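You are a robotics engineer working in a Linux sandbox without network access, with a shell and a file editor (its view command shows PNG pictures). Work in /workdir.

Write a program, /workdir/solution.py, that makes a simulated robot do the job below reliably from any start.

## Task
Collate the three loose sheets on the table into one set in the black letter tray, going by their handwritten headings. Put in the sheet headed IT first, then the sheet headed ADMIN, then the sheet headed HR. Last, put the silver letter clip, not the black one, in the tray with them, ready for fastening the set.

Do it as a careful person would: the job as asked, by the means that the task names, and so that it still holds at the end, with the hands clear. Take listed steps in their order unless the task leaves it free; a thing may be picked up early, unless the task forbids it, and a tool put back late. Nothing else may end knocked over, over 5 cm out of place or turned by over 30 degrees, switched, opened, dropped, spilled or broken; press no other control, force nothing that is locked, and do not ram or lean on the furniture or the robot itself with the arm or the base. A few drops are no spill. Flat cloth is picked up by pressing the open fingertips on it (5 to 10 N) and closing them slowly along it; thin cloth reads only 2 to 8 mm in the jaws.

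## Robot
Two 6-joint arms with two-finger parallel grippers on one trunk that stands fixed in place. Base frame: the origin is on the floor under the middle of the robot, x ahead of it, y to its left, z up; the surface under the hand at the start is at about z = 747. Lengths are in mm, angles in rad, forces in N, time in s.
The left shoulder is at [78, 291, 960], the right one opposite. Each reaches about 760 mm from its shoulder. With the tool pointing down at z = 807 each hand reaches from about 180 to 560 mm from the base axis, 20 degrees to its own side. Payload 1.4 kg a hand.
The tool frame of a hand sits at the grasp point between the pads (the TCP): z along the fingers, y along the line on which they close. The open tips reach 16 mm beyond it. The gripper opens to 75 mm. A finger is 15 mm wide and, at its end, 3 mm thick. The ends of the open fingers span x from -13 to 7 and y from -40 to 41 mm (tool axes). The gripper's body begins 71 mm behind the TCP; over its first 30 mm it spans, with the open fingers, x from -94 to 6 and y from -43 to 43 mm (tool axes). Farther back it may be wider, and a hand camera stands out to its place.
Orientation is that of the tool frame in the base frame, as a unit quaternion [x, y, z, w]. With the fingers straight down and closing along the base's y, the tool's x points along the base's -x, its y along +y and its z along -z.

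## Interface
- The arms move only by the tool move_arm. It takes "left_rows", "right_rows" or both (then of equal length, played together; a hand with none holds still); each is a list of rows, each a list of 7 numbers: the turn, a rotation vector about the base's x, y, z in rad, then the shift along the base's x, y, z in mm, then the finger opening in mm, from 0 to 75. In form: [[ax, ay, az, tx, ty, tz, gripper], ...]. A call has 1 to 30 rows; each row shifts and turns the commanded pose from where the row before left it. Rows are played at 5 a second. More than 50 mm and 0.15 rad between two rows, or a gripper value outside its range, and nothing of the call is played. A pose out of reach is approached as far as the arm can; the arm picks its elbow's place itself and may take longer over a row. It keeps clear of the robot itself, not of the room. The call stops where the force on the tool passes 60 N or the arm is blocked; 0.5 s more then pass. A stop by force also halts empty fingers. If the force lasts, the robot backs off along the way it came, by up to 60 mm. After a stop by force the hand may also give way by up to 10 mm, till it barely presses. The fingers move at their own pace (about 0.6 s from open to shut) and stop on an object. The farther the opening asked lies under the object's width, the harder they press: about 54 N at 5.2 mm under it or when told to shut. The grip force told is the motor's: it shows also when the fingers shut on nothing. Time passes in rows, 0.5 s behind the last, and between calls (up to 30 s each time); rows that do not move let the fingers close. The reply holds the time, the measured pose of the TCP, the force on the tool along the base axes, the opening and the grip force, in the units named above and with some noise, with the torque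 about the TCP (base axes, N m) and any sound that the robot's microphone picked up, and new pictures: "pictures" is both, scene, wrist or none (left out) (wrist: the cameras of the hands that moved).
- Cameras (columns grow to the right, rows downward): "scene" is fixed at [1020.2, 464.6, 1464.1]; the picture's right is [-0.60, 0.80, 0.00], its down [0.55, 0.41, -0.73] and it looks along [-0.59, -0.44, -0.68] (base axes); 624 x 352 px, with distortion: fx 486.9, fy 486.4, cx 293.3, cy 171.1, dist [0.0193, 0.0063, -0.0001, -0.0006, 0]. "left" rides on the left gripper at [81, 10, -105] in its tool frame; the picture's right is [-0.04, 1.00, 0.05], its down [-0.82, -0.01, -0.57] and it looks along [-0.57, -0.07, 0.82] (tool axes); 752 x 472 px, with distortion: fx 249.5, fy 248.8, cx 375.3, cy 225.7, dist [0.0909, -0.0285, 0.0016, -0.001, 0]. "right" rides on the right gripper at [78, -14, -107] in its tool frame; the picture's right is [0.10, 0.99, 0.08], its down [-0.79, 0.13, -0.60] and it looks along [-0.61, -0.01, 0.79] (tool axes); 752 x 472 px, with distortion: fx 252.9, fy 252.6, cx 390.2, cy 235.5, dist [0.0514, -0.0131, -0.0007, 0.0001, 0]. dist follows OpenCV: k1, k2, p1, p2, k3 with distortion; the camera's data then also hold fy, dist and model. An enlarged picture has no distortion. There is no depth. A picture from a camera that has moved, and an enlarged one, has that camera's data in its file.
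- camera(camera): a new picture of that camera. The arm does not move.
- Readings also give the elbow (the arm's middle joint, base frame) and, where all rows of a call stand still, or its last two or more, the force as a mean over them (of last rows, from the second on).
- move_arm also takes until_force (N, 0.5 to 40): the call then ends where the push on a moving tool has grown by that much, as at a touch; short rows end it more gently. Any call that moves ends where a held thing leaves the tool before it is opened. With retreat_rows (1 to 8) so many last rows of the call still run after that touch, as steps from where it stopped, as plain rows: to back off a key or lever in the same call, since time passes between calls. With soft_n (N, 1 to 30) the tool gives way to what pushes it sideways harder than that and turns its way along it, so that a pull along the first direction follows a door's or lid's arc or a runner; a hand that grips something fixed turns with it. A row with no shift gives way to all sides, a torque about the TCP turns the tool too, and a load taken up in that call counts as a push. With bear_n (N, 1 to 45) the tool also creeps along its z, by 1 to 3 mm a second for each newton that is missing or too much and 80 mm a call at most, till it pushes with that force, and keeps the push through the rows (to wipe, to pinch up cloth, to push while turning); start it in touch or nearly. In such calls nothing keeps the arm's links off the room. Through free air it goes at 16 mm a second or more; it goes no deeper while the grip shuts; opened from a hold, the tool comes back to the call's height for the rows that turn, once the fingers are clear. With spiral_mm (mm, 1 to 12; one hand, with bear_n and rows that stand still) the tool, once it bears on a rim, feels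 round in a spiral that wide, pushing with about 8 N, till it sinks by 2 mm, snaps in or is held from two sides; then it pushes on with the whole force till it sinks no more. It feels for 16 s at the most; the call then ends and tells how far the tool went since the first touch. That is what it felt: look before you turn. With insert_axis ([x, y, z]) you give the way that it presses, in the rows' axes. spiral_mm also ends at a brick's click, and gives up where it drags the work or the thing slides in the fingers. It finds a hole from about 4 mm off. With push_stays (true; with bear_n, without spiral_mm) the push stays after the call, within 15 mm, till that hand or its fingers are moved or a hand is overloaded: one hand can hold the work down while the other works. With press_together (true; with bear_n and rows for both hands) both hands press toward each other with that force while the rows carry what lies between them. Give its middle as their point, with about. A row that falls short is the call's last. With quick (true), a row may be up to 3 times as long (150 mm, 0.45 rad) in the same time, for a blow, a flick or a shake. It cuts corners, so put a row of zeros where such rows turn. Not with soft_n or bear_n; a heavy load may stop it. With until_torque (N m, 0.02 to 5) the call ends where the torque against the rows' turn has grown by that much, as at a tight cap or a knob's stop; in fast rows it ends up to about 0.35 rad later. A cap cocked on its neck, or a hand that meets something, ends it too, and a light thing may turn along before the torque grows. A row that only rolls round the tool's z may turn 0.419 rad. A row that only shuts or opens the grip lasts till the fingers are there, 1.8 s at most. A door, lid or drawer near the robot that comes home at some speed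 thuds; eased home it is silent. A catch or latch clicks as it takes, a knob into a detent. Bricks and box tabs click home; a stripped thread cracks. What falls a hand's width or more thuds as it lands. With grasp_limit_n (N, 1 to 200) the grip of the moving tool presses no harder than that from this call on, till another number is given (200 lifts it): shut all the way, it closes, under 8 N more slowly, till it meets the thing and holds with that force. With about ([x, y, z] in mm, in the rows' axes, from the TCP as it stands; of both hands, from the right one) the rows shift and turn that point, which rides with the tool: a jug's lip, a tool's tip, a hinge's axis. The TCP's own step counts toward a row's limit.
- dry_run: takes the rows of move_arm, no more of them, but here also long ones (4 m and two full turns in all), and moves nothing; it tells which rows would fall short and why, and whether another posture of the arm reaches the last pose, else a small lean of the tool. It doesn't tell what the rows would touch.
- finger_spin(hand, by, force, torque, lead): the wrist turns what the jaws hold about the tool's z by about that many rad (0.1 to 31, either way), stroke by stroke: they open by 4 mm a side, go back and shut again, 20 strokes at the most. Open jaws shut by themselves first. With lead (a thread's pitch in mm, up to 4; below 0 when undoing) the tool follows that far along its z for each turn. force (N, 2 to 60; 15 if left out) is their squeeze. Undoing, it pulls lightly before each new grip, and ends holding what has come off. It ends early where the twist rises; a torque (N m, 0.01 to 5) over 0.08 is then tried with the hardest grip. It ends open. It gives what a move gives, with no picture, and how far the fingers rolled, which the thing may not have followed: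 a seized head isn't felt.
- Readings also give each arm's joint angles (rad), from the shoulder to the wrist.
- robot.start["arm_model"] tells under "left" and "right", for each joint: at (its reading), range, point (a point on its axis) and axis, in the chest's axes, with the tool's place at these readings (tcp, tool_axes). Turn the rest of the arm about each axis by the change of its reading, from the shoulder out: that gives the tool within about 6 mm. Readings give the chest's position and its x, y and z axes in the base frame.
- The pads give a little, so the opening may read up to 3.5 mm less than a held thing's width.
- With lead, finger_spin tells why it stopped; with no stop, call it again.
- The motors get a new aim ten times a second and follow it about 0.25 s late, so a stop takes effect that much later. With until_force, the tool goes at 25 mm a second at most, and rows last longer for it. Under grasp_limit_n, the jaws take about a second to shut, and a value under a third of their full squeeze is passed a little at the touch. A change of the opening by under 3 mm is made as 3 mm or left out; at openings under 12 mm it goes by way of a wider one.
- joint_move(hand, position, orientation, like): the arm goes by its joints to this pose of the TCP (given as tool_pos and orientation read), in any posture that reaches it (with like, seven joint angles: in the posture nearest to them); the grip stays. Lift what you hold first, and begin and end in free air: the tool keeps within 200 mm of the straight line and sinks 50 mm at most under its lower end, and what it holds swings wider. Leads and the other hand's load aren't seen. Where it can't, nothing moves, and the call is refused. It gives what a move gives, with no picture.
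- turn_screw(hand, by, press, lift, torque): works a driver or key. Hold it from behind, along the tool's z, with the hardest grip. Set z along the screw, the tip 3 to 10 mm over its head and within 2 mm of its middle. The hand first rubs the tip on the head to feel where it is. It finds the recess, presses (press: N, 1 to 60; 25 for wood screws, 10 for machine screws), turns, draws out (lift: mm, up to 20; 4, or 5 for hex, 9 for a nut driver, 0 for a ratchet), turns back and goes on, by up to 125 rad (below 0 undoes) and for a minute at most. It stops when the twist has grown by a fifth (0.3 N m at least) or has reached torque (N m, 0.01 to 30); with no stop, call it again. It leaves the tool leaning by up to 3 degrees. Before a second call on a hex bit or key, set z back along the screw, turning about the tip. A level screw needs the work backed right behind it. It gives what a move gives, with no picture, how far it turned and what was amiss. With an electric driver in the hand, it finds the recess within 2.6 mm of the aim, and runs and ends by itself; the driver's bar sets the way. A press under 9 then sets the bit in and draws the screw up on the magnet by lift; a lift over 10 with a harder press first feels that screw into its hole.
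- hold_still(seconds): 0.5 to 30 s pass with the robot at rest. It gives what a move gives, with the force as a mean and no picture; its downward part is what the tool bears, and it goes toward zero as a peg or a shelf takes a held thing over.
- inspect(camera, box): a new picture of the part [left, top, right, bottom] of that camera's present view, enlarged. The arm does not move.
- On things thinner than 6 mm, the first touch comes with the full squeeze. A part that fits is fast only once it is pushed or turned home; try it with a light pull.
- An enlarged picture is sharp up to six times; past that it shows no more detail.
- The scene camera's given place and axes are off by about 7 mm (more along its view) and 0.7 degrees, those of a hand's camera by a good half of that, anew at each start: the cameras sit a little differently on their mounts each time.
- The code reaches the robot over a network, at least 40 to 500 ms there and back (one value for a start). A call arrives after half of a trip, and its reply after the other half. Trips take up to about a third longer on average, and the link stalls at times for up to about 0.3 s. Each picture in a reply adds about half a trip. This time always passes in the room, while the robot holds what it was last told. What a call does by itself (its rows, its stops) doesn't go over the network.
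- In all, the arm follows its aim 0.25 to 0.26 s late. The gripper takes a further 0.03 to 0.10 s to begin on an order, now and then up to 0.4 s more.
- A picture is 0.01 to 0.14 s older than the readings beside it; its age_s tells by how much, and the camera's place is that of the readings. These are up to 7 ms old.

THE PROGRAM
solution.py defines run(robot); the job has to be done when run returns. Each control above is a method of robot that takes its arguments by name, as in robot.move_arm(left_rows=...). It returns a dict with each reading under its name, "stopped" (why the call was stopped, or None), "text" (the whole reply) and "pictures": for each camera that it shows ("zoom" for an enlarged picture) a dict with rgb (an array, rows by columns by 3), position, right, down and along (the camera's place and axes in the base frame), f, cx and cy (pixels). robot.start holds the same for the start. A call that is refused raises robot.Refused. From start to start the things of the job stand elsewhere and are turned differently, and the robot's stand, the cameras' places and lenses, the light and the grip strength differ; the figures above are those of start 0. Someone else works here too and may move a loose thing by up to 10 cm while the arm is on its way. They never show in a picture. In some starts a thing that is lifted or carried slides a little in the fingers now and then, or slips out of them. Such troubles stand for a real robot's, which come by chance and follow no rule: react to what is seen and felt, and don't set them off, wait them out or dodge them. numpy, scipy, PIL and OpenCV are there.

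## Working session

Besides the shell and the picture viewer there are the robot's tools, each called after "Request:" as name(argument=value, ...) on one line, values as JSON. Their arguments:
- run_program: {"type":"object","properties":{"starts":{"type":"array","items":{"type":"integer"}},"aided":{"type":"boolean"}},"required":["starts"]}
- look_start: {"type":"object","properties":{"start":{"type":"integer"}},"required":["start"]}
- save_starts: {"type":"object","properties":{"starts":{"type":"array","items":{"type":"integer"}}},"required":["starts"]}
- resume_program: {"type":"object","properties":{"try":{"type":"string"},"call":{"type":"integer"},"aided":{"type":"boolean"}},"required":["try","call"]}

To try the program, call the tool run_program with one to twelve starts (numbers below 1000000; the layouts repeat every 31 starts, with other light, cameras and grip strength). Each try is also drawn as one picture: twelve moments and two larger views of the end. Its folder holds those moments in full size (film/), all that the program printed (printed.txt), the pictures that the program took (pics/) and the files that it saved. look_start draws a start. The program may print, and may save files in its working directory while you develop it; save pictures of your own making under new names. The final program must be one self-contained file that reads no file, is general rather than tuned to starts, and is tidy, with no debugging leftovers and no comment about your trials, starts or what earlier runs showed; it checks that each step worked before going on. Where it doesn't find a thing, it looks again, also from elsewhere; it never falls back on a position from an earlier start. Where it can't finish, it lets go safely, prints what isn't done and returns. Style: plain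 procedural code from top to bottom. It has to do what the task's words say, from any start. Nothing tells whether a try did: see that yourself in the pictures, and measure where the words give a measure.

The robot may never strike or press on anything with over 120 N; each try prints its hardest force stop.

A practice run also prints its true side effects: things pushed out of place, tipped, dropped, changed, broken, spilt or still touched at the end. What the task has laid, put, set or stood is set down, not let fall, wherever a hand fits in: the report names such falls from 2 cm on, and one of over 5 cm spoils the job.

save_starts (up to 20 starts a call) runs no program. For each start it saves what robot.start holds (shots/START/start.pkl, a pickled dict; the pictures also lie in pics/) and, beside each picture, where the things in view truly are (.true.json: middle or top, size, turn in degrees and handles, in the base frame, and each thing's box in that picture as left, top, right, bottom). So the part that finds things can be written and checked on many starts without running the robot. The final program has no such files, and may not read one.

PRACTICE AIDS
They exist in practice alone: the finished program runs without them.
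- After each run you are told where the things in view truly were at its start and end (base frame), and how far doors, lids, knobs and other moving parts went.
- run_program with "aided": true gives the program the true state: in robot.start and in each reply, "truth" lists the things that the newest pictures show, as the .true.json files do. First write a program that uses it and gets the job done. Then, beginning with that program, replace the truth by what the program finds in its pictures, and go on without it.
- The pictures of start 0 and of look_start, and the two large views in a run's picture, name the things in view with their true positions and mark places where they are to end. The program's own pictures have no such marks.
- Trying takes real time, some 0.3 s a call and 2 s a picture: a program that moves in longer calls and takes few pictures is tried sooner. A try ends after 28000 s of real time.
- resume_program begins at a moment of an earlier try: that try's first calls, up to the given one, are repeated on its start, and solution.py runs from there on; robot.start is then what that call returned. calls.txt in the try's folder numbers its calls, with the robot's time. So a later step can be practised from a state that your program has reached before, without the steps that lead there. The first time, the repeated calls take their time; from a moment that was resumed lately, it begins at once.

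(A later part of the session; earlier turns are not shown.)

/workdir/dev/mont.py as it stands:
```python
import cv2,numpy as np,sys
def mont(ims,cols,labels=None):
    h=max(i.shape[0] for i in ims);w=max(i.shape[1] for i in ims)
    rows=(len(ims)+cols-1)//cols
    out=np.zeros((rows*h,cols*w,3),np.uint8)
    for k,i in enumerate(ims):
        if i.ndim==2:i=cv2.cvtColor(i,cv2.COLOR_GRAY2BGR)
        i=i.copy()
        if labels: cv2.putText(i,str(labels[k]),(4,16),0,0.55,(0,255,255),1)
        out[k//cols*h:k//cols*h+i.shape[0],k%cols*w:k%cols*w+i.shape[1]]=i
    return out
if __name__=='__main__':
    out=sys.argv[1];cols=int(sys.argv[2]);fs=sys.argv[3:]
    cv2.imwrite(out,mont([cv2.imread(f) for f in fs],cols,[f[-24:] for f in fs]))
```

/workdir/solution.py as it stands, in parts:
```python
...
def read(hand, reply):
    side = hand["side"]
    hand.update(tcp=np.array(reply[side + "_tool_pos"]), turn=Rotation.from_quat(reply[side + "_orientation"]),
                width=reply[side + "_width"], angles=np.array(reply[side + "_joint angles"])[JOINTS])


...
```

Request:
run_program(starts=[1040,1041,1042,1043,1044,1045,1046,1047,1048,1049,1050,1051])

```text
start 1040: the program ran to its end; ended at 497 s after 272 calls; force stops 0; side effects: none; picture: runs/061_start1040/film.png
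truly, at the start (base frame, mm): document middle [279.0, 274.0, 756.0], its own corners [[97.0, 277.0, 757.0], [216.0, 104.0, 758.0], [461.0, 272.0, 755.0], [343.0, 445.0, 761.0]], 100% lying open; tray top [506.0, 125.0, 759.0], turned -40.0 degrees; document middle [727.0, -33.0, 756.0], its own corners [[581.0, -142.0, 757.0], [781.0, -207.0, 755.0], [872.0, 76.0, 756.0], [672.0, 140.0, 755.0]], 100% lying open; document middle [779.0, 15.0, 755.0], its own corners [[620.0, -73.0, 755.0], [809.0, -164.0, 757.0], [938.0, 103.0, 758.0], [749.0, 194.0, 759.0]], 100% lying open; letter clip middle [450.0, 491.0, 763.0], turned 170.0 degrees; silver clip jaw middle [452.0, 498.0, 768.0], turned to -0.0 degrees (shut 0.0, open 30.0); letter tray middle [506.0, 125.0, 785.0], turned -40.0 degrees
truly, at the end (base frame, mm): document middle [512.0, 128.0, 759.0], its own corners [[336.0, 81.0, 760.0], [498.0, -53.0, 759.0], [687.0, 176.0, 759.0], [525.0, 309.0, 761.0]], 100% lying open; tray top [507.0, 126.0, 759.0], turned -40.0 degrees; document middle [512.0, 125.0, 760.0], its own corners [[337.0, 77.0, 761.0], [498.0, -57.0, 759.0], [688.0, 172.0, 759.0], [526.0, 306.0, 761.0]], 100% lying open; document middle [515.0, 126.0, 760.0], its own corners [[339.0, 78.0, 761.0], [502.0, -55.0, 762.0], [689.0, 175.0, 768.0], [527.0, 307.0, 764.0]], 100% lying open; letter clip middle [465.0, 99.0, 768.0], turned 144.0 degrees; silver clip jaw middle [469.0, 105.0, 773.0], turned to -0.0 degrees (shut 0.0, open 30.0); letter tray middle [507.0, 126.0, 785.0], turned -40.0 degrees
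truly, parts that move: silver clip jaw turns from 0 (shut) to 30 (open) degrees: -0 at the start, -0 to -0 on the way, -0 at the end; punch lever turns from 0 (shut) to 30 (open) degrees: -0 at the start, -0 to -0 on the way, -0 at the end; clear key slides from 0 (shut) to 2 (open) mm: -0 at the start, -0 to -0 on the way, -0 at the end
In the tray: the sheet headed IT.
In the tray: the sheet headed ADMIN.
In the tray: the sheet headed HR.
Setback: the clip is no longer where it was seen
In the tray: the silver clip.

start 1041: the program ran to its end; ended at 429 s after 271 calls; force stops 0; side effects: none; picture: runs/061_start1041/film.png
truly, at the start (base frame, mm): document middle [297.0, 246.0, 743.0], its own corners [[115.0, 262.0, 745.0], [221.0, 81.0, 745.0], [478.0, 230.0, 743.0], [372.0, 411.0, 749.0]], 100% lying open; tray top [512.0, 80.0, 747.0], turned -44.0 degrees; document middle [718.0, -90.0, 744.0], its own corners [[565.0, -188.0, 744.0], [759.0, -267.0, 743.0], [872.0, 7.0, 744.0], [678.0, 87.0, 747.0]], 100% lying open; document middle [776.0, -49.0, 743.0], its own corners [[611.0, -126.0, 743.0], [792.0, -230.0, 745.0], [941.0, 27.0, 746.0], [759.0, 132.0, 746.0]], 100% lying open; letter clip middle [485.0, 375.0, 751.0], turned -47.0 degrees; silver clip jaw middle [480.0, 370.0, 756.0], turned to -0.0 degrees (shut 0.0, open 30.0); letter tray middle [512.0, 80.0, 774.0], turned -44.0 degrees
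truly, at the end (base frame, mm): document middle [508.0, 70.0, 747.0], its own corners [[330.0, 35.0, 748.0], [482.0, -110.0, 748.0], [687.0, 105.0, 747.0], [535.0, 250.0, 749.0]], 100% lying open; tray top [513.0, 80.0, 747.0], turned -44.0 degrees; document middle [520.0, 73.0, 747.0], its own corners [[342.0, 36.0, 749.0], [495.0, -107.0, 748.0], [698.0, 110.0, 747.0], [545.0, 253.0, 749.0]], 100% lying open; document middle [523.0, 76.0, 748.0], its own corners [[345.0, 41.0, 749.0], [497.0, -104.0, 750.0], [702.0, 111.0, 750.0], [550.0, 256.0, 752.0]], 100% lying open; letter clip middle [488.0, 72.0, 755.0], turned -90.0 degrees; silver clip jaw middle [480.0, 72.0, 760.0], turned to -0.0 degrees (shut 0.0, open 30.0); letter tray middle [513.0, 80.0, 774.0], turned -44.0 degrees
truly, parts that move: silver clip jaw turns from 0 (shut) to 30 (open) degrees: -0 at the start, -0 to -0 on the way, -0 at the end; punch lever turns from 0 (shut) to 30 (open) degrees: -0 at the start, -0 to -0 on the way, -0 at the end; clear key slides from 0 (shut) to 2 (open) mm: -0 at the start, -0 to -0 on the way, -0 at the end; one key slides from 0 (shut) to 2 (open) mm: -0 at the start, -0 to -0 on the way, -0 at the end; zero key slides from 0 (shut) to 2 (open) mm: -0 at the start, -0 to -0 on the way, -0 at the end
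In the tray: the sheet headed IT.
In the tray: the sheet headed ADMIN.
In the tray: the sheet headed HR.
In the tray: the silver clip.

start 1042: the program ran to its end; ended at 470 s after 291 calls; force stops 0; side effects: none; picture: runs/061_start1042/film.png
truly, at the start (base frame, mm): document middle [328.0, 214.0, 752.0], its own corners [[150.0, 250.0, 753.0], [235.0, 58.0, 754.0], [506.0, 178.0, 756.0], [421.0, 370.0, 758.0]], 100% lying open; tray top [524.0, 28.0, 756.0], turned -50.0 degrees; document middle [710.0, -160.0, 753.0], its own corners [[546.0, -237.0, 753.0], [728.0, -341.0, 752.0], [875.0, -83.0, 752.0], [693.0, 18.0, 767.0]], 100% lying open; document middle [774.0, -128.0, 752.0], its own corners [[602.0, -187.0, 752.0], [772.0, -309.0, 754.0], [946.0, -69.0, 755.0], [775.0, 54.0, 755.0]], 100% lying open; letter clip middle [637.0, 373.0, 759.0], turned 162.0 degrees; letter tray middle [524.0, 28.0, 786.0], turned -50.0 degrees
truly, at the end (base frame, mm): document middle [532.0, 50.0, 756.0], its own corners [[350.0, 34.0, 757.0], [486.0, -126.0, 756.0], [713.0, 66.0, 756.0], [577.0, 225.0, 766.0]], 100% lying open; tray top [526.0, 18.0, 756.0], turned -49.0 degrees; document middle [536.0, 36.0, 757.0], its own corners [[355.0, 19.0, 758.0], [492.0, -140.0, 756.0], [717.0, 53.0, 756.0], [581.0, 211.0, 765.0]], 100% lying open; document middle [533.0, 30.0, 757.0], its own corners [[352.0, 11.0, 758.0], [491.0, -146.0, 759.0], [714.0, 50.0, 759.0], [575.0, 207.0, 764.0]], 100% lying open; letter clip middle [480.0, 20.0, 765.0], turned 124.0 degrees
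truly, parts that move: silver clip jaw turns from 0 (shut) to 30 (open) degrees: -0 at the start, -0 to -0 on the way, -0 at the end; punch lever turns from 0 (shut) to 30 (open) degrees: -0 at the start, -0 to -0 on the way, -0 at the end; clear key slides from 0 (shut) to 2 (open) mm: -0 at the start, -0 to -0 on the way, -0 at the end; one key slides from 0 (shut) to 2 (open) mm: -0 at the start, -0 to -0 on the way, -0 at the end; zero key slides from 0 (shut) to 2 (open) mm: -0 at the start, -0 to -0 on the way, -0 at the end
In the tray: the sheet headed IT.
In the tray: the sheet headed ADMIN.
In the tray: the sheet headed HR.
In the tray: the silver clip.

start 1043: the program ran to its end; ended at 505 s after 255 calls; force stops 0; side effects: none; picture: runs/061_start1043/film.png
truly, at the start (base frame, mm): document middle [247.0, 276.0, 747.0], its own corners [[66.0, 284.0, 749.0], [179.0, 107.0, 749.0], [429.0, 267.0, 747.0], [316.0, 444.0, 753.0]], 100% lying open; tray top [469.0, 118.0, 751.0], turned -42.0 degrees; document middle [684.0, -46.0, 748.0], its own corners [[535.0, -150.0, 748.0], [733.0, -221.0, 747.0], [833.0, 59.0, 748.0], [635.0, 129.0, 751.0]], 100% lying open; document middle [738.0, -1.0, 747.0], its own corners [[576.0, -83.0, 747.0], [762.0, -181.0, 749.0], [900.0, 82.0, 750.0], [714.0, 179.0, 751.0]], 100% lying open; letter clip middle [530.0, 378.0, 755.0], turned 46.0 degrees; letter tray middle [469.0, 118.0, 780.0], turned -42.0 degrees; silver clip jaw middle [535.0, 373.0, 760.0], turned to -0.0 degrees (shut 0.0, open 30.0)
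truly, at the end (base frame, mm): document middle [448.0, 118.0, 751.0], its own corners [[270.0, 80.0, 753.0], [425.0, -63.0, 752.0], [626.0, 156.0, 751.0], [472.0, 298.0, 756.0]], 100% lying open; tray top [470.0, 117.0, 751.0], turned -42.0 degrees; document middle [478.0, 129.0, 752.0], its own corners [[301.0, 91.0, 753.0], [455.0, -52.0, 751.0], [656.0, 167.0, 751.0], [502.0, 309.0, 754.0]], 100% lying open; document middle [471.0, 126.0, 752.0], its own corners [[295.0, 83.0, 753.0], [453.0, -55.0, 754.0], [648.0, 170.0, 755.0], [489.0, 307.0, 759.0]], 100% lying open; letter clip middle [427.0, 116.0, 760.0], turned 11.0 degrees; silver clip jaw middle [429.0, 109.0, 765.0], turned to -0.0 degrees (shut 0.0, open 30.0); letter tray middle [470.0, 117.0, 780.0], turned -42.0 degrees
truly, parts that move: silver clip jaw turns from 0 (shut) to 30 (open) degrees: -0 at the start, -0 to -0 on the way, -0 at the end; punch lever turns from 0 (shut) to 30 (open) degrees: -0 at the start, -0 to -0 on the way, -0 at the end; clear key slides from 0 (shut) to 2 (open) mm: -0 at the start, -0 to -0 on the way, -0 at the end; one key slides from 0 (shut) to 2 (open) mm: -0 at the start, -0 to -0 on the way, -0 at the end; zero key slides from 0 (shut) to 2 (open) mm: -0 at the start, -0 to -0 on the way, -0 at the end
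In the tray: the sheet headed IT.
In the tray: the sheet headed ADMIN.
In the tray: the sheet headed HR.
In the tray: the silver clip.

start 1044: the program ran to its end; ended at 575 s after 307 calls; force stops 0; side effects: none; picture: runs/061_start1044/film.png
truly, at the start (base frame, mm): document middle [258.0, 316.0, 758.0], its own corners [[76.0, 323.0, 759.0], [191.0, 147.0, 760.0], [440.0, 310.0, 762.0], [325.0, 485.0, 763.0]], 100% lying open; tray top [482.0, 164.0, 761.0], turned -41.0 degrees; document middle [699.0, 9.0, 758.0], its own corners [[551.0, -97.0, 759.0], [749.0, -166.0, 757.0], [847.0, 115.0, 758.0], [650.0, 181.0, 774.0]], 100% lying open; document middle [753.0, 50.0, 758.0], its own corners [[593.0, -36.0, 758.0], [781.0, -130.0, 759.0], [913.0, 136.0, 761.0], [726.0, 229.0, 761.0]], 100% lying open; letter clip middle [367.0, 502.0, 765.0], turned 56.0 degrees; silver clip jaw middle [373.0, 498.0, 770.0], turned to -0.0 degrees (shut 0.0, open 30.0); letter tray middle [482.0, 164.0, 791.0], turned -41.0 degrees
truly, at the end (base frame, mm): document middle [463.0, 169.0, 762.0], its own corners [[285.0, 136.0, 764.0], [435.0, -11.0, 763.0], [642.0, 202.0, 762.0], [492.0, 348.0, 767.0]], 100% lying open; tray top [479.0, 162.0, 762.0], turned -42.0 degrees; document middle [483.0, 167.0, 763.0], its own corners [[306.0, 125.0, 764.0], [463.0, -14.0, 763.0], [660.0, 208.0, 762.0], [503.0, 347.0, 769.0]], 100% lying open; document middle [480.0, 167.0, 764.0], its own corners [[305.0, 120.0, 767.0], [467.0, -14.0, 768.0], [656.0, 215.0, 765.0], [494.0, 348.0, 771.0]], 100% lying open; letter clip middle [428.0, 144.0, 770.0], turned -2.0 degrees; silver clip jaw middle [428.0, 137.0, 775.0], turned to -0.0 degrees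 (shut 0.0, open 30.0); letter tray middle [479.0, 162.0, 791.0], turned -42.0 degrees
truly, parts that move: silver clip jaw turns from 0 (shut) to 30 (open) degrees: -0 at the start, -0 to -0 on the way, -0 at the end; punch lever turns from 0 (shut) to 30 (open) degrees: -0 at the start, -0 to -0 on the way, -0 at the end; clear key slides from 0 (shut) to 2 (open) mm: -0 at the start, -0 to -0 on the way, -0 at the end
In the tray: the sheet headed IT.
In the tray: the sheet headed ADMIN.
In the tray: the sheet headed HR.
In the tray: the silver clip.

start 1045: the program ran to its end; ended at 472 s after 271 calls; force stops 0; side effects: none; picture: runs/061_start1045/film.png
truly, at the start (base frame, mm): document middle [290.0, 239.0, 759.0], its own corners [[108.0, 246.0, 760.0], [223.0, 70.0, 761.0], [471.0, 232.0, 763.0], [357.0, 407.0, 765.0]], 100% lying open; tray top [515.0, 84.0, 763.0], turned -41.0 degrees; document middle [734.0, -74.0, 760.0], its own corners [[589.0, -184.0, 760.0], [790.0, -247.0, 759.0], [879.0, 36.0, 759.0], [679.0, 99.0, 765.0]], 100% lying open; document middle [786.0, -31.0, 759.0], its own corners [[625.0, -116.0, 759.0], [813.0, -211.0, 760.0], [947.0, 54.0, 762.0], [759.0, 149.0, 762.0]], 100% lying open; letter clip middle [475.0, 396.0, 766.0], turned -124.0 degrees; silver clip jaw middle [469.0, 400.0, 771.0], turned to -0.0 degrees (shut 0.0, open 30.0); letter tray middle [515.0, 84.0, 793.0], turned -41.0 degrees
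truly, at the end (base frame, mm): document middle [494.0, 83.0, 764.0], its own corners [[322.0, 26.0, 765.0], [491.0, -99.0, 765.0], [667.0, 140.0, 763.0], [498.0, 264.0, 774.0]], 100% lying open; tray top [515.0, 84.0, 763.0], turned -41.0 degrees; document middle [508.0, 100.0, 766.0], its own corners [[335.0, 52.0, 780.0], [495.0, -80.0, 768.0], [683.0, 150.0, 763.0], [519.0, 281.0, 771.0]], 100% lying open; document middle [531.0, 95.0, 767.0], its own corners [[355.0, 51.0, 776.0], [513.0, -85.0, 781.0], [707.0, 139.0, 765.0], [547.0, 275.0, 772.0]], 99% lying open; letter clip middle [472.0, 72.0, 772.0], turned -170.0 degrees; silver clip jaw middle [471.0, 79.0, 777.0], turned to -0.0 degrees (shut 0.0, open 30.0); letter tray middle [515.0, 84.0, 793.0], turned -41.0 degrees
truly, parts that move: silver clip jaw turns from 0 (shut) to 30 (open) degrees: -0 at the start, -0 to -0 on the way, -0 at the end; punch lever turns from 0 (shut) to 30 (open) degrees: -0 at the start, -0 to -0 on the way, -0 at the end; clear key slides from 0 (shut) to 2 (open) mm: -0 at the start, -0 to -0 on the way, -0 at the end; one key slides from 0 (shut) to 2 (open) mm: -0 at the start, -0 to -0 on the way, -0 at the end
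In the tray: the sheet headed IT.
In the tray: the sheet headed ADMIN.
In the tray: the sheet headed HR.
In the tray: the silver clip.

start 1046: the program ran to its end; ended at 549 s after 284 calls; force stops 0; side effects: none; picture: runs/061_start1046/film.png
truly, at the start (base frame, mm): document middle [282.0, 265.0, 744.0], its own corners [[100.0, 271.0, 745.0], [216.0, 96.0, 746.0], [463.0, 260.0, 744.0], [347.0, 435.0, 749.0]], 100% lying open; tray top [507.0, 113.0, 747.0], turned -41.0 degrees; document middle [727.0, -42.0, 744.0], its own corners [[583.0, -153.0, 745.0], [783.0, -215.0, 744.0], [871.0, 69.0, 744.0], [671.0, 130.0, 748.0]], 100% lying open; document middle [778.0, 0.0, 744.0], its own corners [[618.0, -86.0, 744.0], [806.0, -180.0, 745.0], [938.0, 86.0, 747.0], [750.0, 179.0, 747.0]], 100% lying open; letter clip middle [561.0, 405.0, 751.0], turned 116.0 degrees; letter tray middle [507.0, 113.0, 776.0], turned -41.0 degrees; silver clip jaw middle [567.0, 408.0, 756.0], turned to -0.0 degrees (shut 0.0, open 30.0)
truly, at the end (base frame, mm): document middle [531.0, 132.0, 748.0], its own corners [[356.0, 80.0, 748.0], [522.0, -50.0, 748.0], [705.0, 184.0, 748.0], [539.0, 313.0, 756.0]], 100% lying open; tray top [516.0, 121.0, 747.0], turned -38.0 degrees; document middle [516.0, 109.0, 749.0], its own corners [[342.0, 58.0, 749.0], [506.0, -73.0, 748.0], [691.0, 160.0, 749.0], [526.0, 290.0, 753.0]], 100% lying open; document middle [526.0, 121.0, 750.0], its own corners [[349.0, 76.0, 749.0], [509.0, -60.0, 750.0], [702.0, 165.0, 752.0], [543.0, 300.0, 764.0]], 100% lying open; letter clip middle [477.0, 109.0, 756.0], turned 79.0 degrees; silver clip jaw middle [484.0, 108.0, 761.0], turned to -0.0 degrees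 (shut 0.0, open 30.0); letter tray middle [516.0, 121.0, 776.0], turned -38.0 degrees
truly, parts that move: silver clip jaw turns from 0 (shut) to 30 (open) degrees: -0 at the start, -0 to -0 on the way, -0 at the end; punch lever turns from 0 (shut) to 30 (open) degrees: -0 at the start, -0 to -0 on the way, -0 at the end; clear key slides from 0 (shut) to 2 (open) mm: -0 at the start, -0 to -0 on the way, -0 at the end; one key slides from 0 (shut) to 2 (open) mm: -0 at the start, -0 to -0 on the way, -0 at the end
In the tray: the sheet headed IT.
In the tray: the sheet headed ADMIN.
In the tray: the sheet headed HR.
In the tray: the silver clip.

start 1047: the program ran to its end; ended at 446 s after 260 calls; force stops 0; side effects: none; picture: runs/061_start1047/film.png
truly, at the start (base frame, mm): document middle [242.0, 255.0, 755.0], its own corners [[61.0, 275.0, 756.0], [163.0, 91.0, 756.0], [422.0, 236.0, 754.0], [320.0, 419.0, 760.0]], 100% lying open; tray top [454.0, 86.0, 758.0], turned -45.0 degrees; document middle [659.0, -83.0, 755.0], its own corners [[503.0, -177.0, 756.0], [695.0, -261.0, 754.0], [815.0, 10.0, 755.0], [623.0, 95.0, 758.0]], 100% lying open; document middle [716.0, -48.0, 754.0], its own corners [[549.0, -122.0, 754.0], [729.0, -230.0, 756.0], [882.0, 25.0, 757.0], [702.0, 133.0, 758.0]], 100% lying open; letter clip middle [541.0, 354.0, 762.0], turned 130.0 degrees; letter tray middle [454.0, 86.0, 785.0], turned -45.0 degrees; silver clip jaw middle [546.0, 358.0, 767.0], turned to -0.0 degrees (shut 0.0, open 30.0)
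truly, at the end (base frame, mm): document middle [447.0, 89.0, 758.0], its own corners [[268.0, 55.0, 759.0], [420.0, -91.0, 759.0], [625.0, 124.0, 758.0], [474.0, 269.0, 763.0]], 100% lying open; tray top [454.0, 86.0, 758.0], turned -45.0 degrees; document middle [457.0, 94.0, 759.0], its own corners [[278.0, 64.0, 760.0], [426.0, -85.0, 760.0], [637.0, 124.0, 758.0], [489.0, 273.0, 762.0]], 100% lying open; document middle [457.0, 95.0, 759.0], its own corners [[278.0, 66.0, 760.0], [424.0, -84.0, 761.0], [637.0, 123.0, 761.0], [490.0, 273.0, 765.0]], 100% lying open; letter clip middle [418.0, 63.0, 767.0], turned 91.0 degrees; letter tray middle [454.0, 86.0, 785.0], turned -45.0 degrees; silver clip jaw middle [425.0, 63.0, 772.0], turned to -0.0 degrees (shut 0.0, open 30.0)
truly, parts that move: silver clip jaw turns from 0 (shut) to 30 (open) degrees: -0 at the start, -0 to -0 on the way, -0 at the end; punch lever turns from 0 (shut) to 30 (open) degrees: -0 at the start, -0 to -0 on the way, -0 at the end; clear key slides from 0 (shut) to 2 (open) mm: -0 at the start, -0 to -0 on the way, -0 at the end; one key slides from 0 (shut) to 2 (open) mm: -0 at the start, -0 to -0 on the way, -0 at the end; zero key slides from 0 (shut) to 2 (open) mm: -0 at the start, -0 to -0 on the way, -0 at the end
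In the tray: the sheet headed IT.
In the tray: the sheet headed ADMIN.
In the tray: the sheet headed HR.
In the tray: the silver clip.

start 1048: the program ran to its end; ended at 513 s after 302 calls; force stops 0; side effects: none; picture: runs/061_start1048/film.png
truly, at the start (base frame, mm): document middle [323.0, 259.0, 744.0], its own corners [[146.0, 300.0, 745.0], [225.0, 106.0, 746.0], [500.0, 219.0, 748.0], [420.0, 413.0, 749.0]], 100% lying open; tray top [516.0, 66.0, 747.0], turned -51.0 degrees; document middle [704.0, -128.0, 744.0], its own corners [[542.0, -210.0, 745.0], [727.0, -309.0, 743.0], [866.0, -47.0, 744.0], [681.0, 52.0, 749.0]], 100% lying open; document middle [761.0, -97.0, 744.0], its own corners [[587.0, -151.0, 743.0], [754.0, -278.0, 745.0], [934.0, -43.0, 747.0], [768.0, 85.0, 747.0]], 100% lying open; letter clip middle [506.0, 444.0, 751.0], turned 59.0 degrees; letter tray middle [516.0, 66.0, 778.0], turned -51.0 degrees; silver clip jaw middle [512.0, 440.0, 756.0], turned to -0.0 degrees (shut 0.0, open 30.0)
truly, at the end (base frame, mm): document middle [511.0, 70.0, 748.0], its own corners [[329.0, 61.0, 749.0], [459.0, -104.0, 748.0], [693.0, 79.0, 748.0], [563.0, 244.0, 750.0]], 100% lying open; tray top [516.0, 66.0, 747.0], turned -51.0 degrees; document middle [524.0, 71.0, 748.0], its own corners [[343.0, 61.0, 750.0], [473.0, -103.0, 749.0], [706.0, 82.0, 748.0], [575.0, 246.0, 749.0]], 100% lying open; document middle [522.0, 71.0, 749.0], its own corners [[340.0, 59.0, 750.0], [472.0, -104.0, 751.0], [703.0, 83.0, 751.0], [571.0, 246.0, 753.0]], 100% lying open; letter clip middle [469.0, 77.0, 756.0], turned 9.0 degrees; silver clip jaw middle [470.0, 70.0, 761.0], turned to -0.0 degrees (shut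 0.0, open 30.0); letter tray middle [516.0, 66.0, 778.0], turned -51.0 degrees
truly, parts that move: silver clip jaw turns from 0 (shut) to 30 (open) degrees: -0 at the start, -0 to -0 on the way, -0 at the end; punch lever turns from 0 (shut) to 30 (open) degrees: -0 at the start, -0 to -0 on the way, -0 at the end; clear key slides from 0 (shut) to 2 (open) mm: -0 at the start, -0 to -0 on the way, -0 at the end; one key slides from 0 (shut) to 2 (open) mm: -0 at the start, -0 to -0 on the way, -0 at the end; four key slides from 0 (shut) to 2 (open) mm: -0 at the start, -0 to -0 on the way, -0 at the end
In the tray: the sheet headed IT.
In the tray: the sheet headed ADMIN.
In the tray: the sheet headed HR.
In the tray: the silver clip.

start 1049: the program ran to its end; ended at 443 s after 268 calls; force stops 0; side effects: none; picture: runs/061_start1049/film.png
truly, at the start (base frame, mm): document middle [264.0, 290.0, 753.0], its own corners [[83.0, 298.0, 755.0], [197.0, 121.0, 755.0], [446.0, 282.0, 753.0], [332.0, 458.0, 759.0]], 100% lying open; tray top [487.0, 135.0, 757.0], turned -41.0 degrees; document middle [704.0, -28.0, 754.0], its own corners [[555.0, -132.0, 754.0], [753.0, -203.0, 753.0], [852.0, 77.0, 754.0], [655.0, 147.0, 757.0]], 100% lying open; document middle [757.0, 18.0, 753.0], its own corners [[596.0, -66.0, 753.0], [782.0, -162.0, 755.0], [918.0, 102.0, 756.0], [732.0, 198.0, 757.0]], 100% lying open; letter clip middle [544.0, 486.0, 761.0], turned 125.0 degrees; letter tray middle [487.0, 135.0, 785.0], turned -41.0 degrees; silver clip jaw middle [550.0, 490.0, 766.0], turned to -0.0 degrees (shut 0.0, open 30.0)
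truly, at the end (base frame, mm): document middle [492.0, 137.0, 758.0], its own corners [[317.0, 89.0, 758.0], [479.0, -45.0, 757.0], [668.0, 185.0, 757.0], [505.0, 316.0, 774.0]], 100% lying open; tray top [490.0, 137.0, 757.0], turned -40.0 degrees; document middle [490.0, 126.0, 758.0], its own corners [[313.0, 85.0, 759.0], [470.0, -54.0, 757.0], [667.0, 168.0, 757.0], [510.0, 306.0, 772.0]], 100% lying open; document middle [492.0, 133.0, 759.0], its own corners [[315.0, 93.0, 761.0], [471.0, -48.0, 760.0], [670.0, 173.0, 760.0], [514.0, 312.0, 775.0]], 100% lying open; letter clip middle [449.0, 115.0, 765.0], turned 81.0 degrees; letter tray middle [490.0, 137.0, 785.0], turned -40.0 degrees; silver clip jaw middle [456.0, 114.0, 770.0], turned to -0.0 degrees (shut 0.0, open 30.0)
truly, parts that move: silver clip jaw turns from 0 (shut) to 30 (open) degrees: -0 at the start, -0 to -0 on the way, -0 at the end; punch lever turns from 0 (shut) to 30 (open) degrees: -0 at the start, -0 to -0 on the way, -0 at the end; clear key slides from 0 (shut) to 2 (open) mm: -0 at the start, -0 to -0 on the way, -0 at the end; one key slides from 0 (shut) to 2 (open) mm: -0 at the start, -0 to -0 on the way, -0 at the end; zero key slides from 0 (shut) to 2 (open) mm: -0 at the start, -0 to -0 on the way, -0 at the end
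In the tray: the sheet headed IT.
In the tray: the sheet headed ADMIN.
In the tray: the sheet headed HR.
In the tray: the silver clip.

start 1050: the program ran to its end; ended at 458 s after 269 calls; force stops 0; side effects: none; picture: runs/061_start1050/film.png
truly, at the start (base frame, mm): document middle [253.0, 282.0, 758.0], its own corners [[72.0, 280.0, 759.0], [195.0, 110.0, 760.0], [435.0, 284.0, 757.0], [312.0, 454.0, 763.0]], 100% lying open; tray top [484.0, 138.0, 761.0], turned -38.0 degrees; document middle [708.0, -13.0, 758.0], its own corners [[566.0, -126.0, 759.0], [768.0, -184.0, 757.0], [850.0, 101.0, 758.0], [648.0, 159.0, 761.0]], 100% lying open; document middle [760.0, 36.0, 757.0], its own corners [[603.0, -56.0, 757.0], [795.0, -142.0, 759.0], [916.0, 128.0, 760.0], [725.0, 215.0, 761.0]], 100% lying open; letter clip middle [481.0, 433.0, 765.0], turned -6.0 degrees; silver clip jaw middle [481.0, 426.0, 770.0], turned to -0.0 degrees (shut 0.0, open 30.0); letter tray middle [484.0, 138.0, 790.0], turned -38.0 degrees
truly, at the end (base frame, mm): document middle [463.0, 137.0, 762.0], its own corners [[288.0, 89.0, 763.0], [450.0, -44.0, 764.0], [639.0, 185.0, 761.0], [477.0, 318.0, 766.0]], 100% lying open; tray top [484.0, 138.0, 761.0], turned -38.0 degrees; document middle [496.0, 154.0, 762.0], its own corners [[322.0, 100.0, 762.0], [489.0, -28.0, 764.0], [670.0, 208.0, 761.0], [503.0, 335.0, 765.0]], 100% lying open; document middle [485.0, 137.0, 763.0], its own corners [[311.0, 85.0, 763.0], [476.0, -44.0, 768.0], [659.0, 190.0, 765.0], [494.0, 319.0, 767.0]], 100% lying open; letter clip middle [443.0, 129.0, 770.0], turned -49.0 degrees; silver clip jaw middle [437.0, 124.0, 775.0], turned to -0.0 degrees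 (shut 0.0, open 30.0); letter tray middle [484.0, 138.0, 790.0], turned -38.0 degrees
truly, parts that move: silver clip jaw turns from 0 (shut) to 30 (open) degrees: -0 at the start, -0 to -0 on the way, -0 at the end; punch lever turns from 0 (shut) to 30 (open) degrees: -0 at the start, -0 to -0 on the way, -0 at the end
In the tray: the sheet headed IT.
In the tray: the sheet headed ADMIN.
In the tray: the sheet headed HR.
In the tray: the silver clip.

start 1051: the program ran to its end; ended at 436 s after 253 calls; force stops 0; side effects: none; picture: runs/061_start1051/film.png
truly, at the start (base frame, mm): document middle [267.0, 287.0, 746.0], its own corners [[85.0, 300.0, 747.0], [194.0, 121.0, 748.0], [448.0, 274.0, 746.0], [340.0, 453.0, 752.0]], 100% lying open; tray top [485.0, 125.0, 750.0], turned -43.0 degrees; document middle [697.0, -35.0, 746.0], its own corners [[540.0, -127.0, 747.0], [731.0, -213.0, 746.0], [853.0, 58.0, 746.0], [662.0, 143.0, 750.0]], 100% lying open; document middle [751.0, -1.0, 746.0], its own corners [[587.0, -79.0, 746.0], [770.0, -181.0, 748.0], [914.0, 78.0, 749.0], [731.0, 180.0, 749.0]], 100% lying open; letter clip middle [549.0, 477.0, 753.0], turned 76.0 degrees; letter tray middle [485.0, 125.0, 778.0], turned -43.0 degrees; silver clip jaw middle [556.0, 475.0, 758.0], turned to -0.0 degrees (shut 0.0, open 30.0)
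truly, at the end (base frame, mm): document middle [486.0, 102.0, 750.0], its own corners [[308.0, 65.0, 751.0], [461.0, -78.0, 752.0], [664.0, 138.0, 750.0], [510.0, 281.0, 760.0]], 100% lying open; tray top [485.0, 125.0, 750.0], turned -43.0 degrees; document middle [503.0, 132.0, 752.0], its own corners [[324.0, 98.0, 751.0], [476.0, -47.0, 750.0], [681.0, 167.0, 750.0], [530.0, 312.0, 760.0]], 100% lying open; document middle [498.0, 130.0, 752.0], its own corners [[320.0, 92.0, 752.0], [475.0, -51.0, 753.0], [676.0, 167.0, 754.0], [522.0, 309.0, 767.0]], 100% lying open; letter clip middle [451.0, 105.0, 758.0], turned 28.0 degrees; letter tray middle [485.0, 125.0, 778.0], turned -43.0 degrees; silver clip jaw middle [454.0, 98.0, 763.0], turned to -0.0 degrees (shut 0.0, open 30.0)
truly, parts that move: silver clip jaw turns from 0 (shut) to 30 (open) degrees: -0 at the start, -0 to -0 on the way, -0 at the end; punch lever turns from 0 (shut) to 30 (open) degrees: -0 at the start, -0 to -0 on the way, -0 at the end; one key slides from 0 (shut) to 2 (open) mm: -0 at the start, -0 to -0 on the way, -0 at the end
In the tray: the sheet headed IT.
In the tray: the sheet headed ADMIN.
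In the tray: the sheet headed HR.
In the tray: the silver clip.
```

```bash
cd /workdir && export OMP_NUM_THREADS=1; ls runs/061_start1045/film; ls runs/061_start1045/pics | tail -8; python - <<'E'
import cv2,glob
for f in sorted(glob.glob('runs/061_start1045/film/*'))[-3:]: print(f,cv2.imread(f).shape)
E
cat dev/m2.py
```

```text
00_0s.png
01_32s.png
02_65s.png
03_97s.png
04_129s.png
05_179s.png
06_228s.png
07_307s.png
08_345s.png
09_389s.png
10_429s.png
11_472s.png
260_left.json
260_left.png
274_scene.json
274_scene.png
296_scene.json
296_scene.png
297_left.json
297_left.png
runs/061_start1045/film/09_389s.png (400, 640, 3)
runs/061_start1045/film/10_429s.png (400, 640, 3)
runs/061_start1045/film/11_472s.png (400, 640, 3)
import sys,cv2,numpy as np
sys.path.insert(0,'/workdir/dev')
from mont import mont
out=sys.argv[1];cols=int(sys.argv[2]);W=int(sys.argv[3]);fs=sys.argv[4:]
ims=[]
for f in fs:
    i=cv2.imread(f);s=W/i.shape[1];i=cv2.resize(i,None,fx=s,fy=s,interpolation=cv2.INTER_AREA if s<1 else cv2.INTER_CUBIC)
    ims.append((255*(np.clip(i/max(np.percentile(i,99.5),1),0,1))**.7).astype(np.uint8))
cv2.imwrite(out,mont(ims,cols,[f.replace('runs/','').replace('pics/','').replace('.png','') for f in fs]))
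```

View /workdir/runs/061_start1045/film.png

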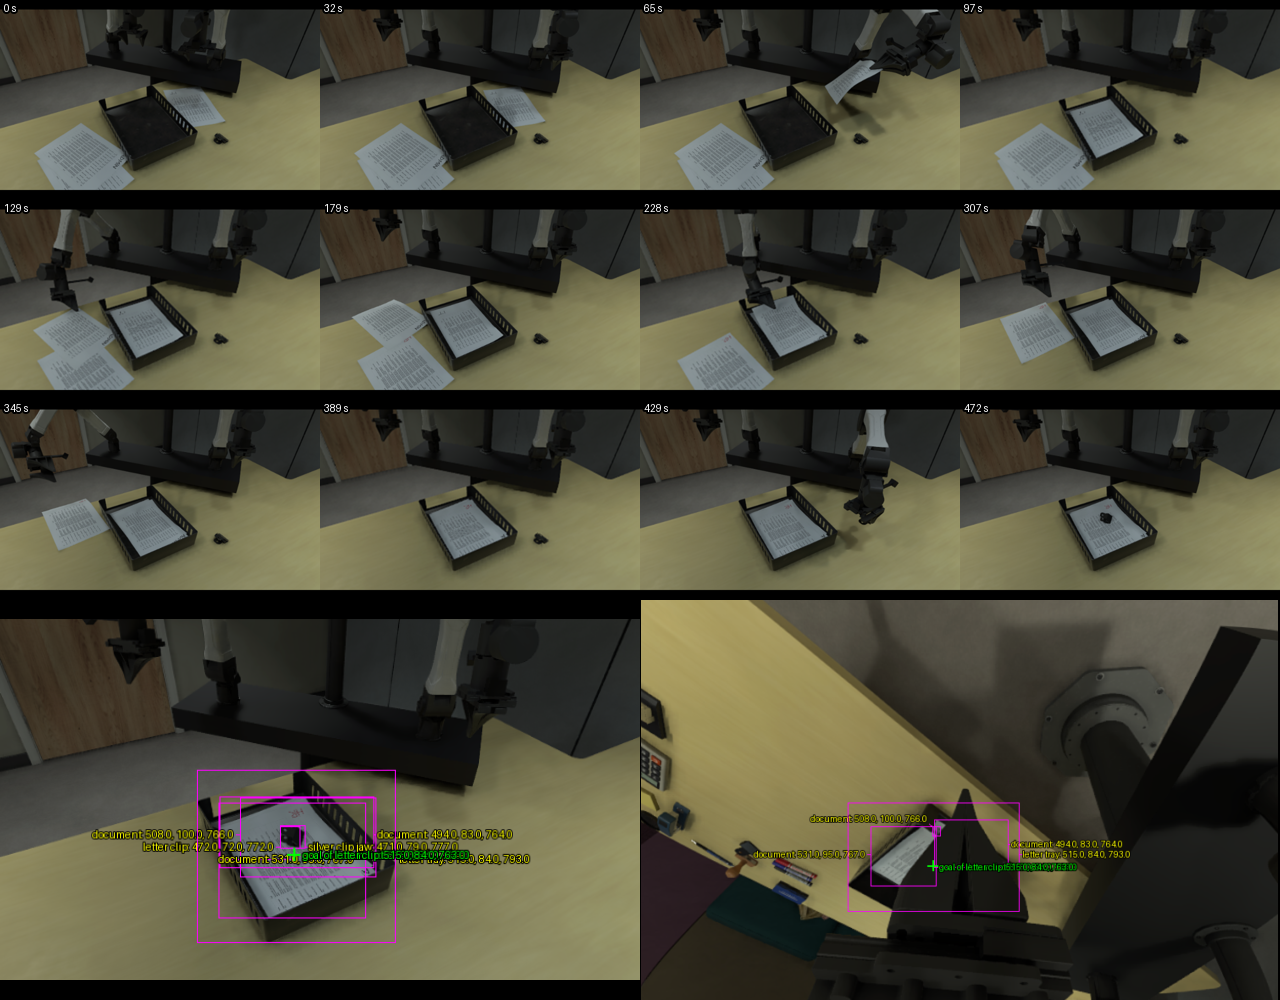

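```bash
cd /workdir && export OMP_NUM_THREADS=1 && python dev/m2.py v/a.png 3 600 $(for s in $(seq 1040 1051); do ls runs/061_start$s/film/11_*; done); for s in $(seq 1040 1051); do cmp solution.py runs/061_start$s/solution.py; done; cmp solution.py bak/final_d.py; python -m pyflakes solution.py; grep -nE "open\(|pickle|imwrite|truth|start [0-9]|run [0-9]|TODO|debug" solution.py; grep -n "print(" solution.py; wc -l solution.py
```

```text
1148:        print("The clip has fallen into the tray where the fingers cannot take it again.")
1186:            print("Setback:", setback)
1197:        print(f"Nothing is done: {setback}.")
1202:        print(f"In the tray: {steps.pop(0)[0]}.")
1206:        print(f"Not done, not in the tray: {', '.join(step[0] for step in steps)}.")
1206 solution.py
python3.13: No module named pyflakes
```

View /workdir/v/a.png

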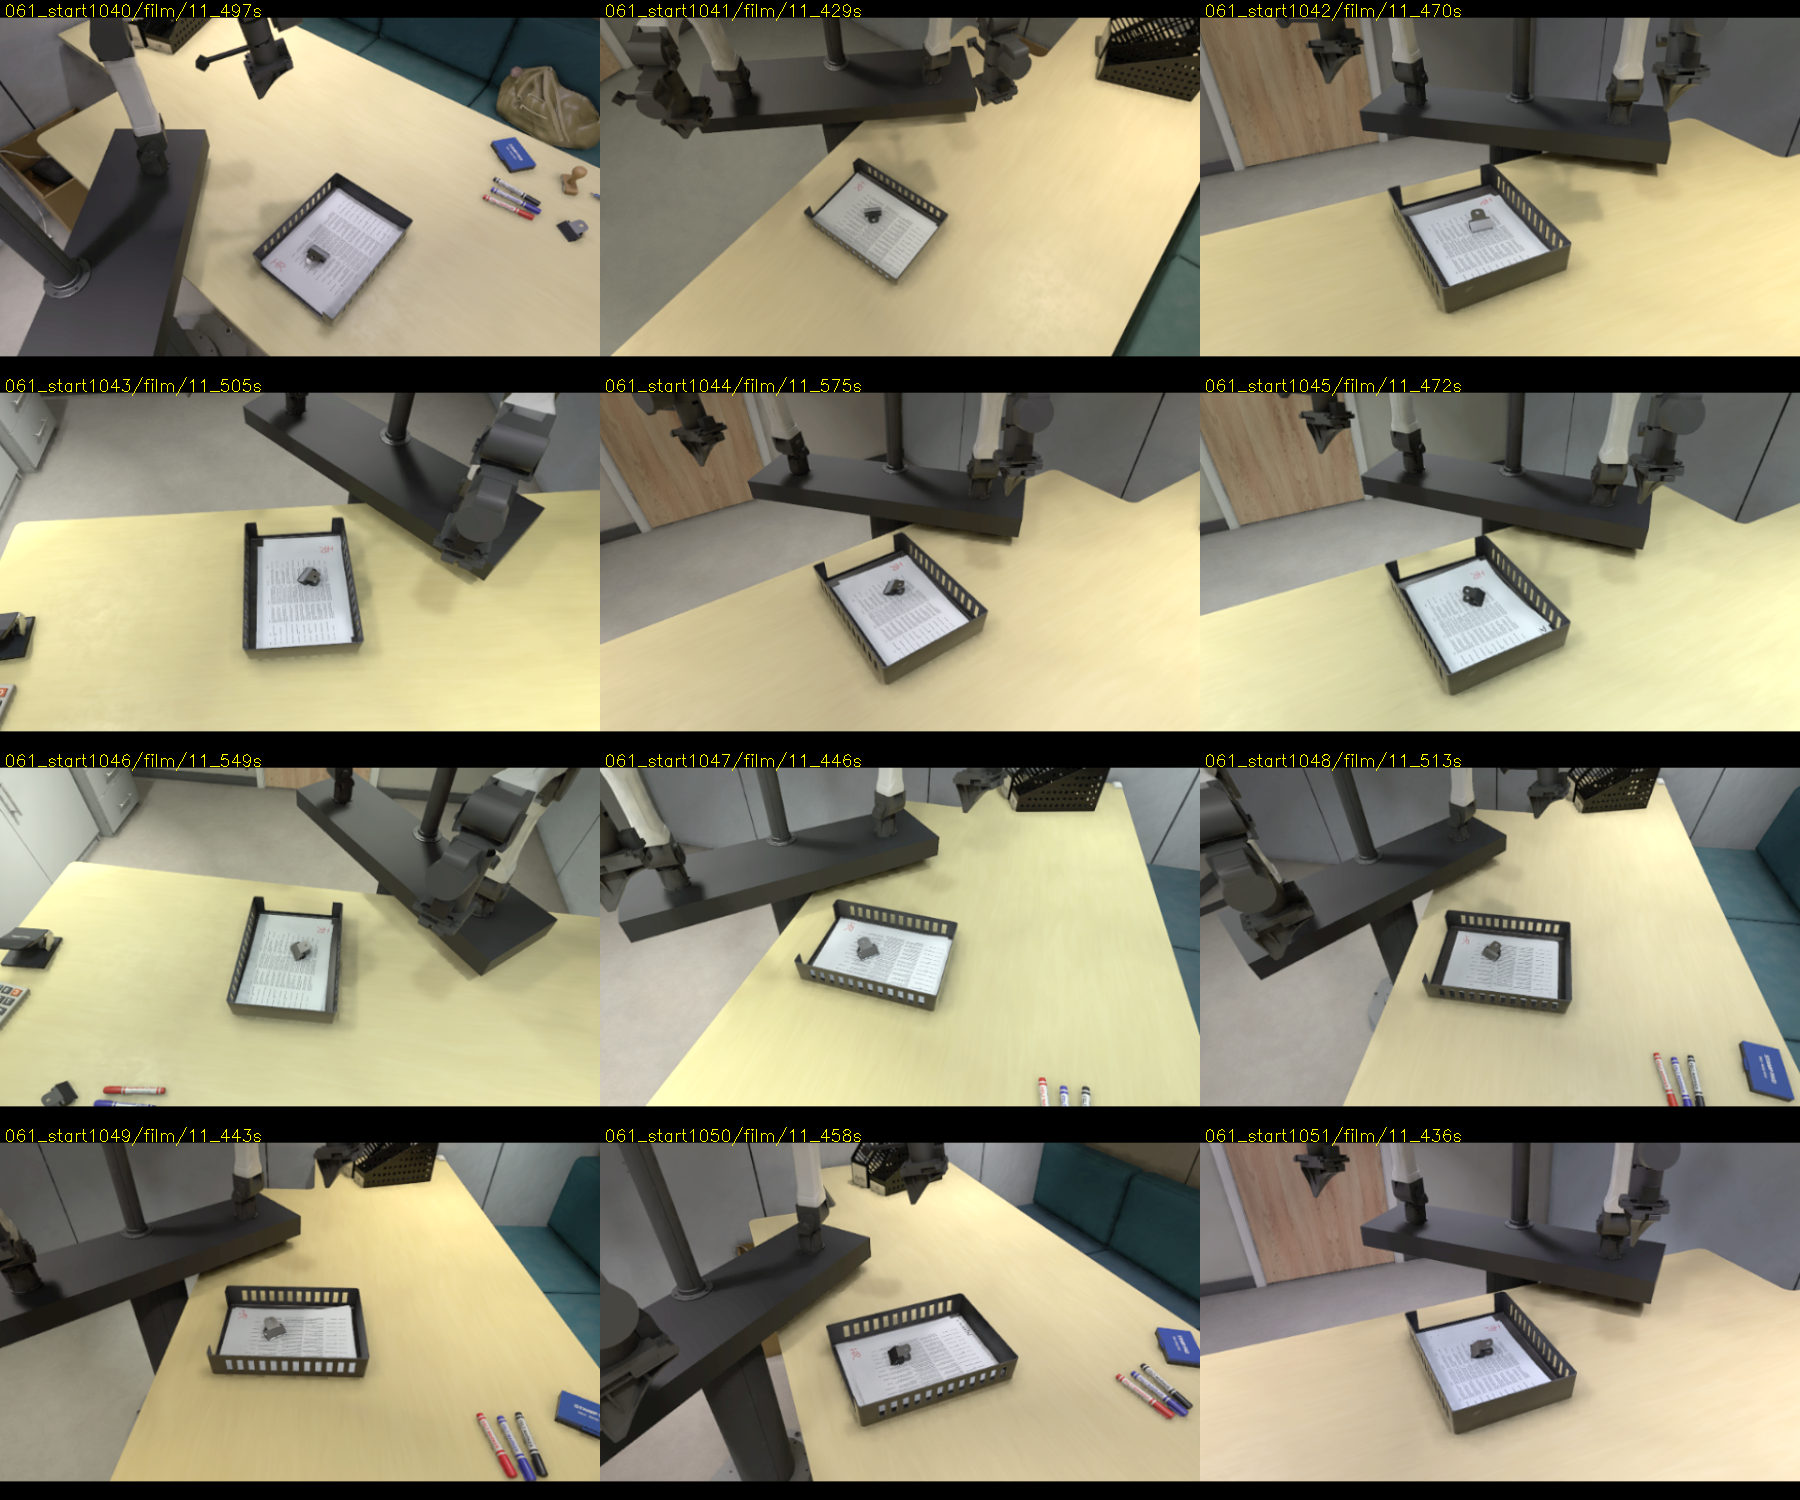

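```bash
cd /workdir && export OMP_NUM_THREADS=1 && python - <<'E'
import ast,builtins,symtable,re
src=open('solution.py').read(); top=symtable.symtable(src,'s','exec')
defined={s.get_name() for s in top.get_symbols() if s.is_assigned() or s.is_imported()}
used=set()
def walk(t):
    for s in t.get_symbols():
        if s.is_referenced() and (s.is_global() or t is top): used.add(s.get_name())
    for c in t.get_children(): walk(c)
walk(top)
print('undefined',used-defined-set(dir(builtins))); print('unused',defined-used)
E
ls runs/061_start1040/pics/*.png | tail -16 | xargs -n1 basename | tr '\n' ' '; python dev/m2.py v/a.png 3 600 $(ls runs/061_start1040/pics/*scene.png | tail -5 | head -3)
```

```text
undefined set()
unused {'run'}
215_right.png 227_scene.png 237_scene.png 238_right.png 241_scene.png 242_left.png 244_left.png 246_left.png 254_scene.png 255_left.png 257_left.png 259_left.png 264_left.png 280_scene.png 299_scene.png 300_left.png 
```

View /workdir/v/a.png

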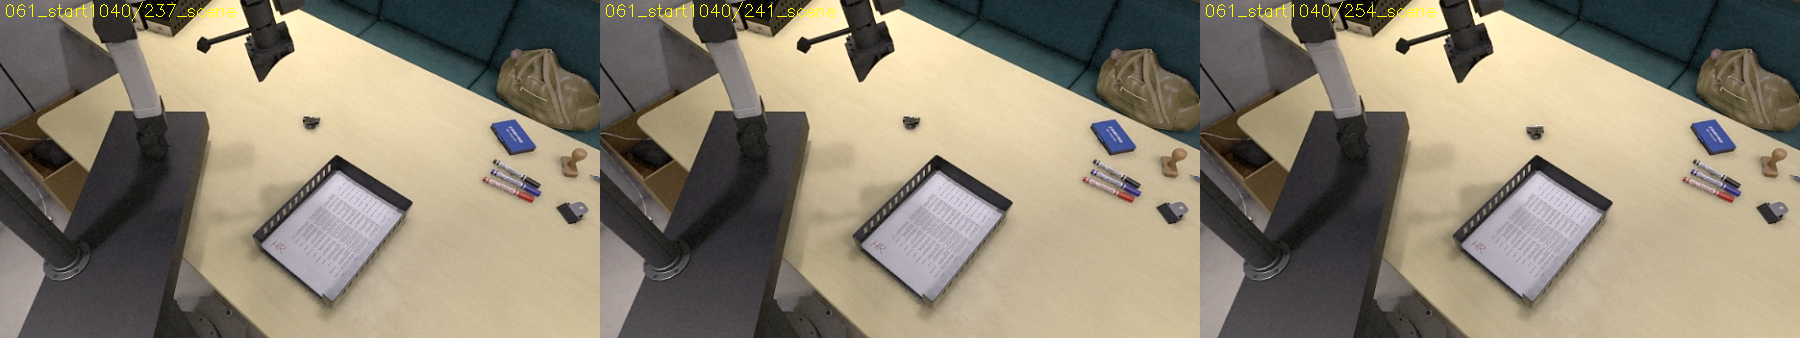

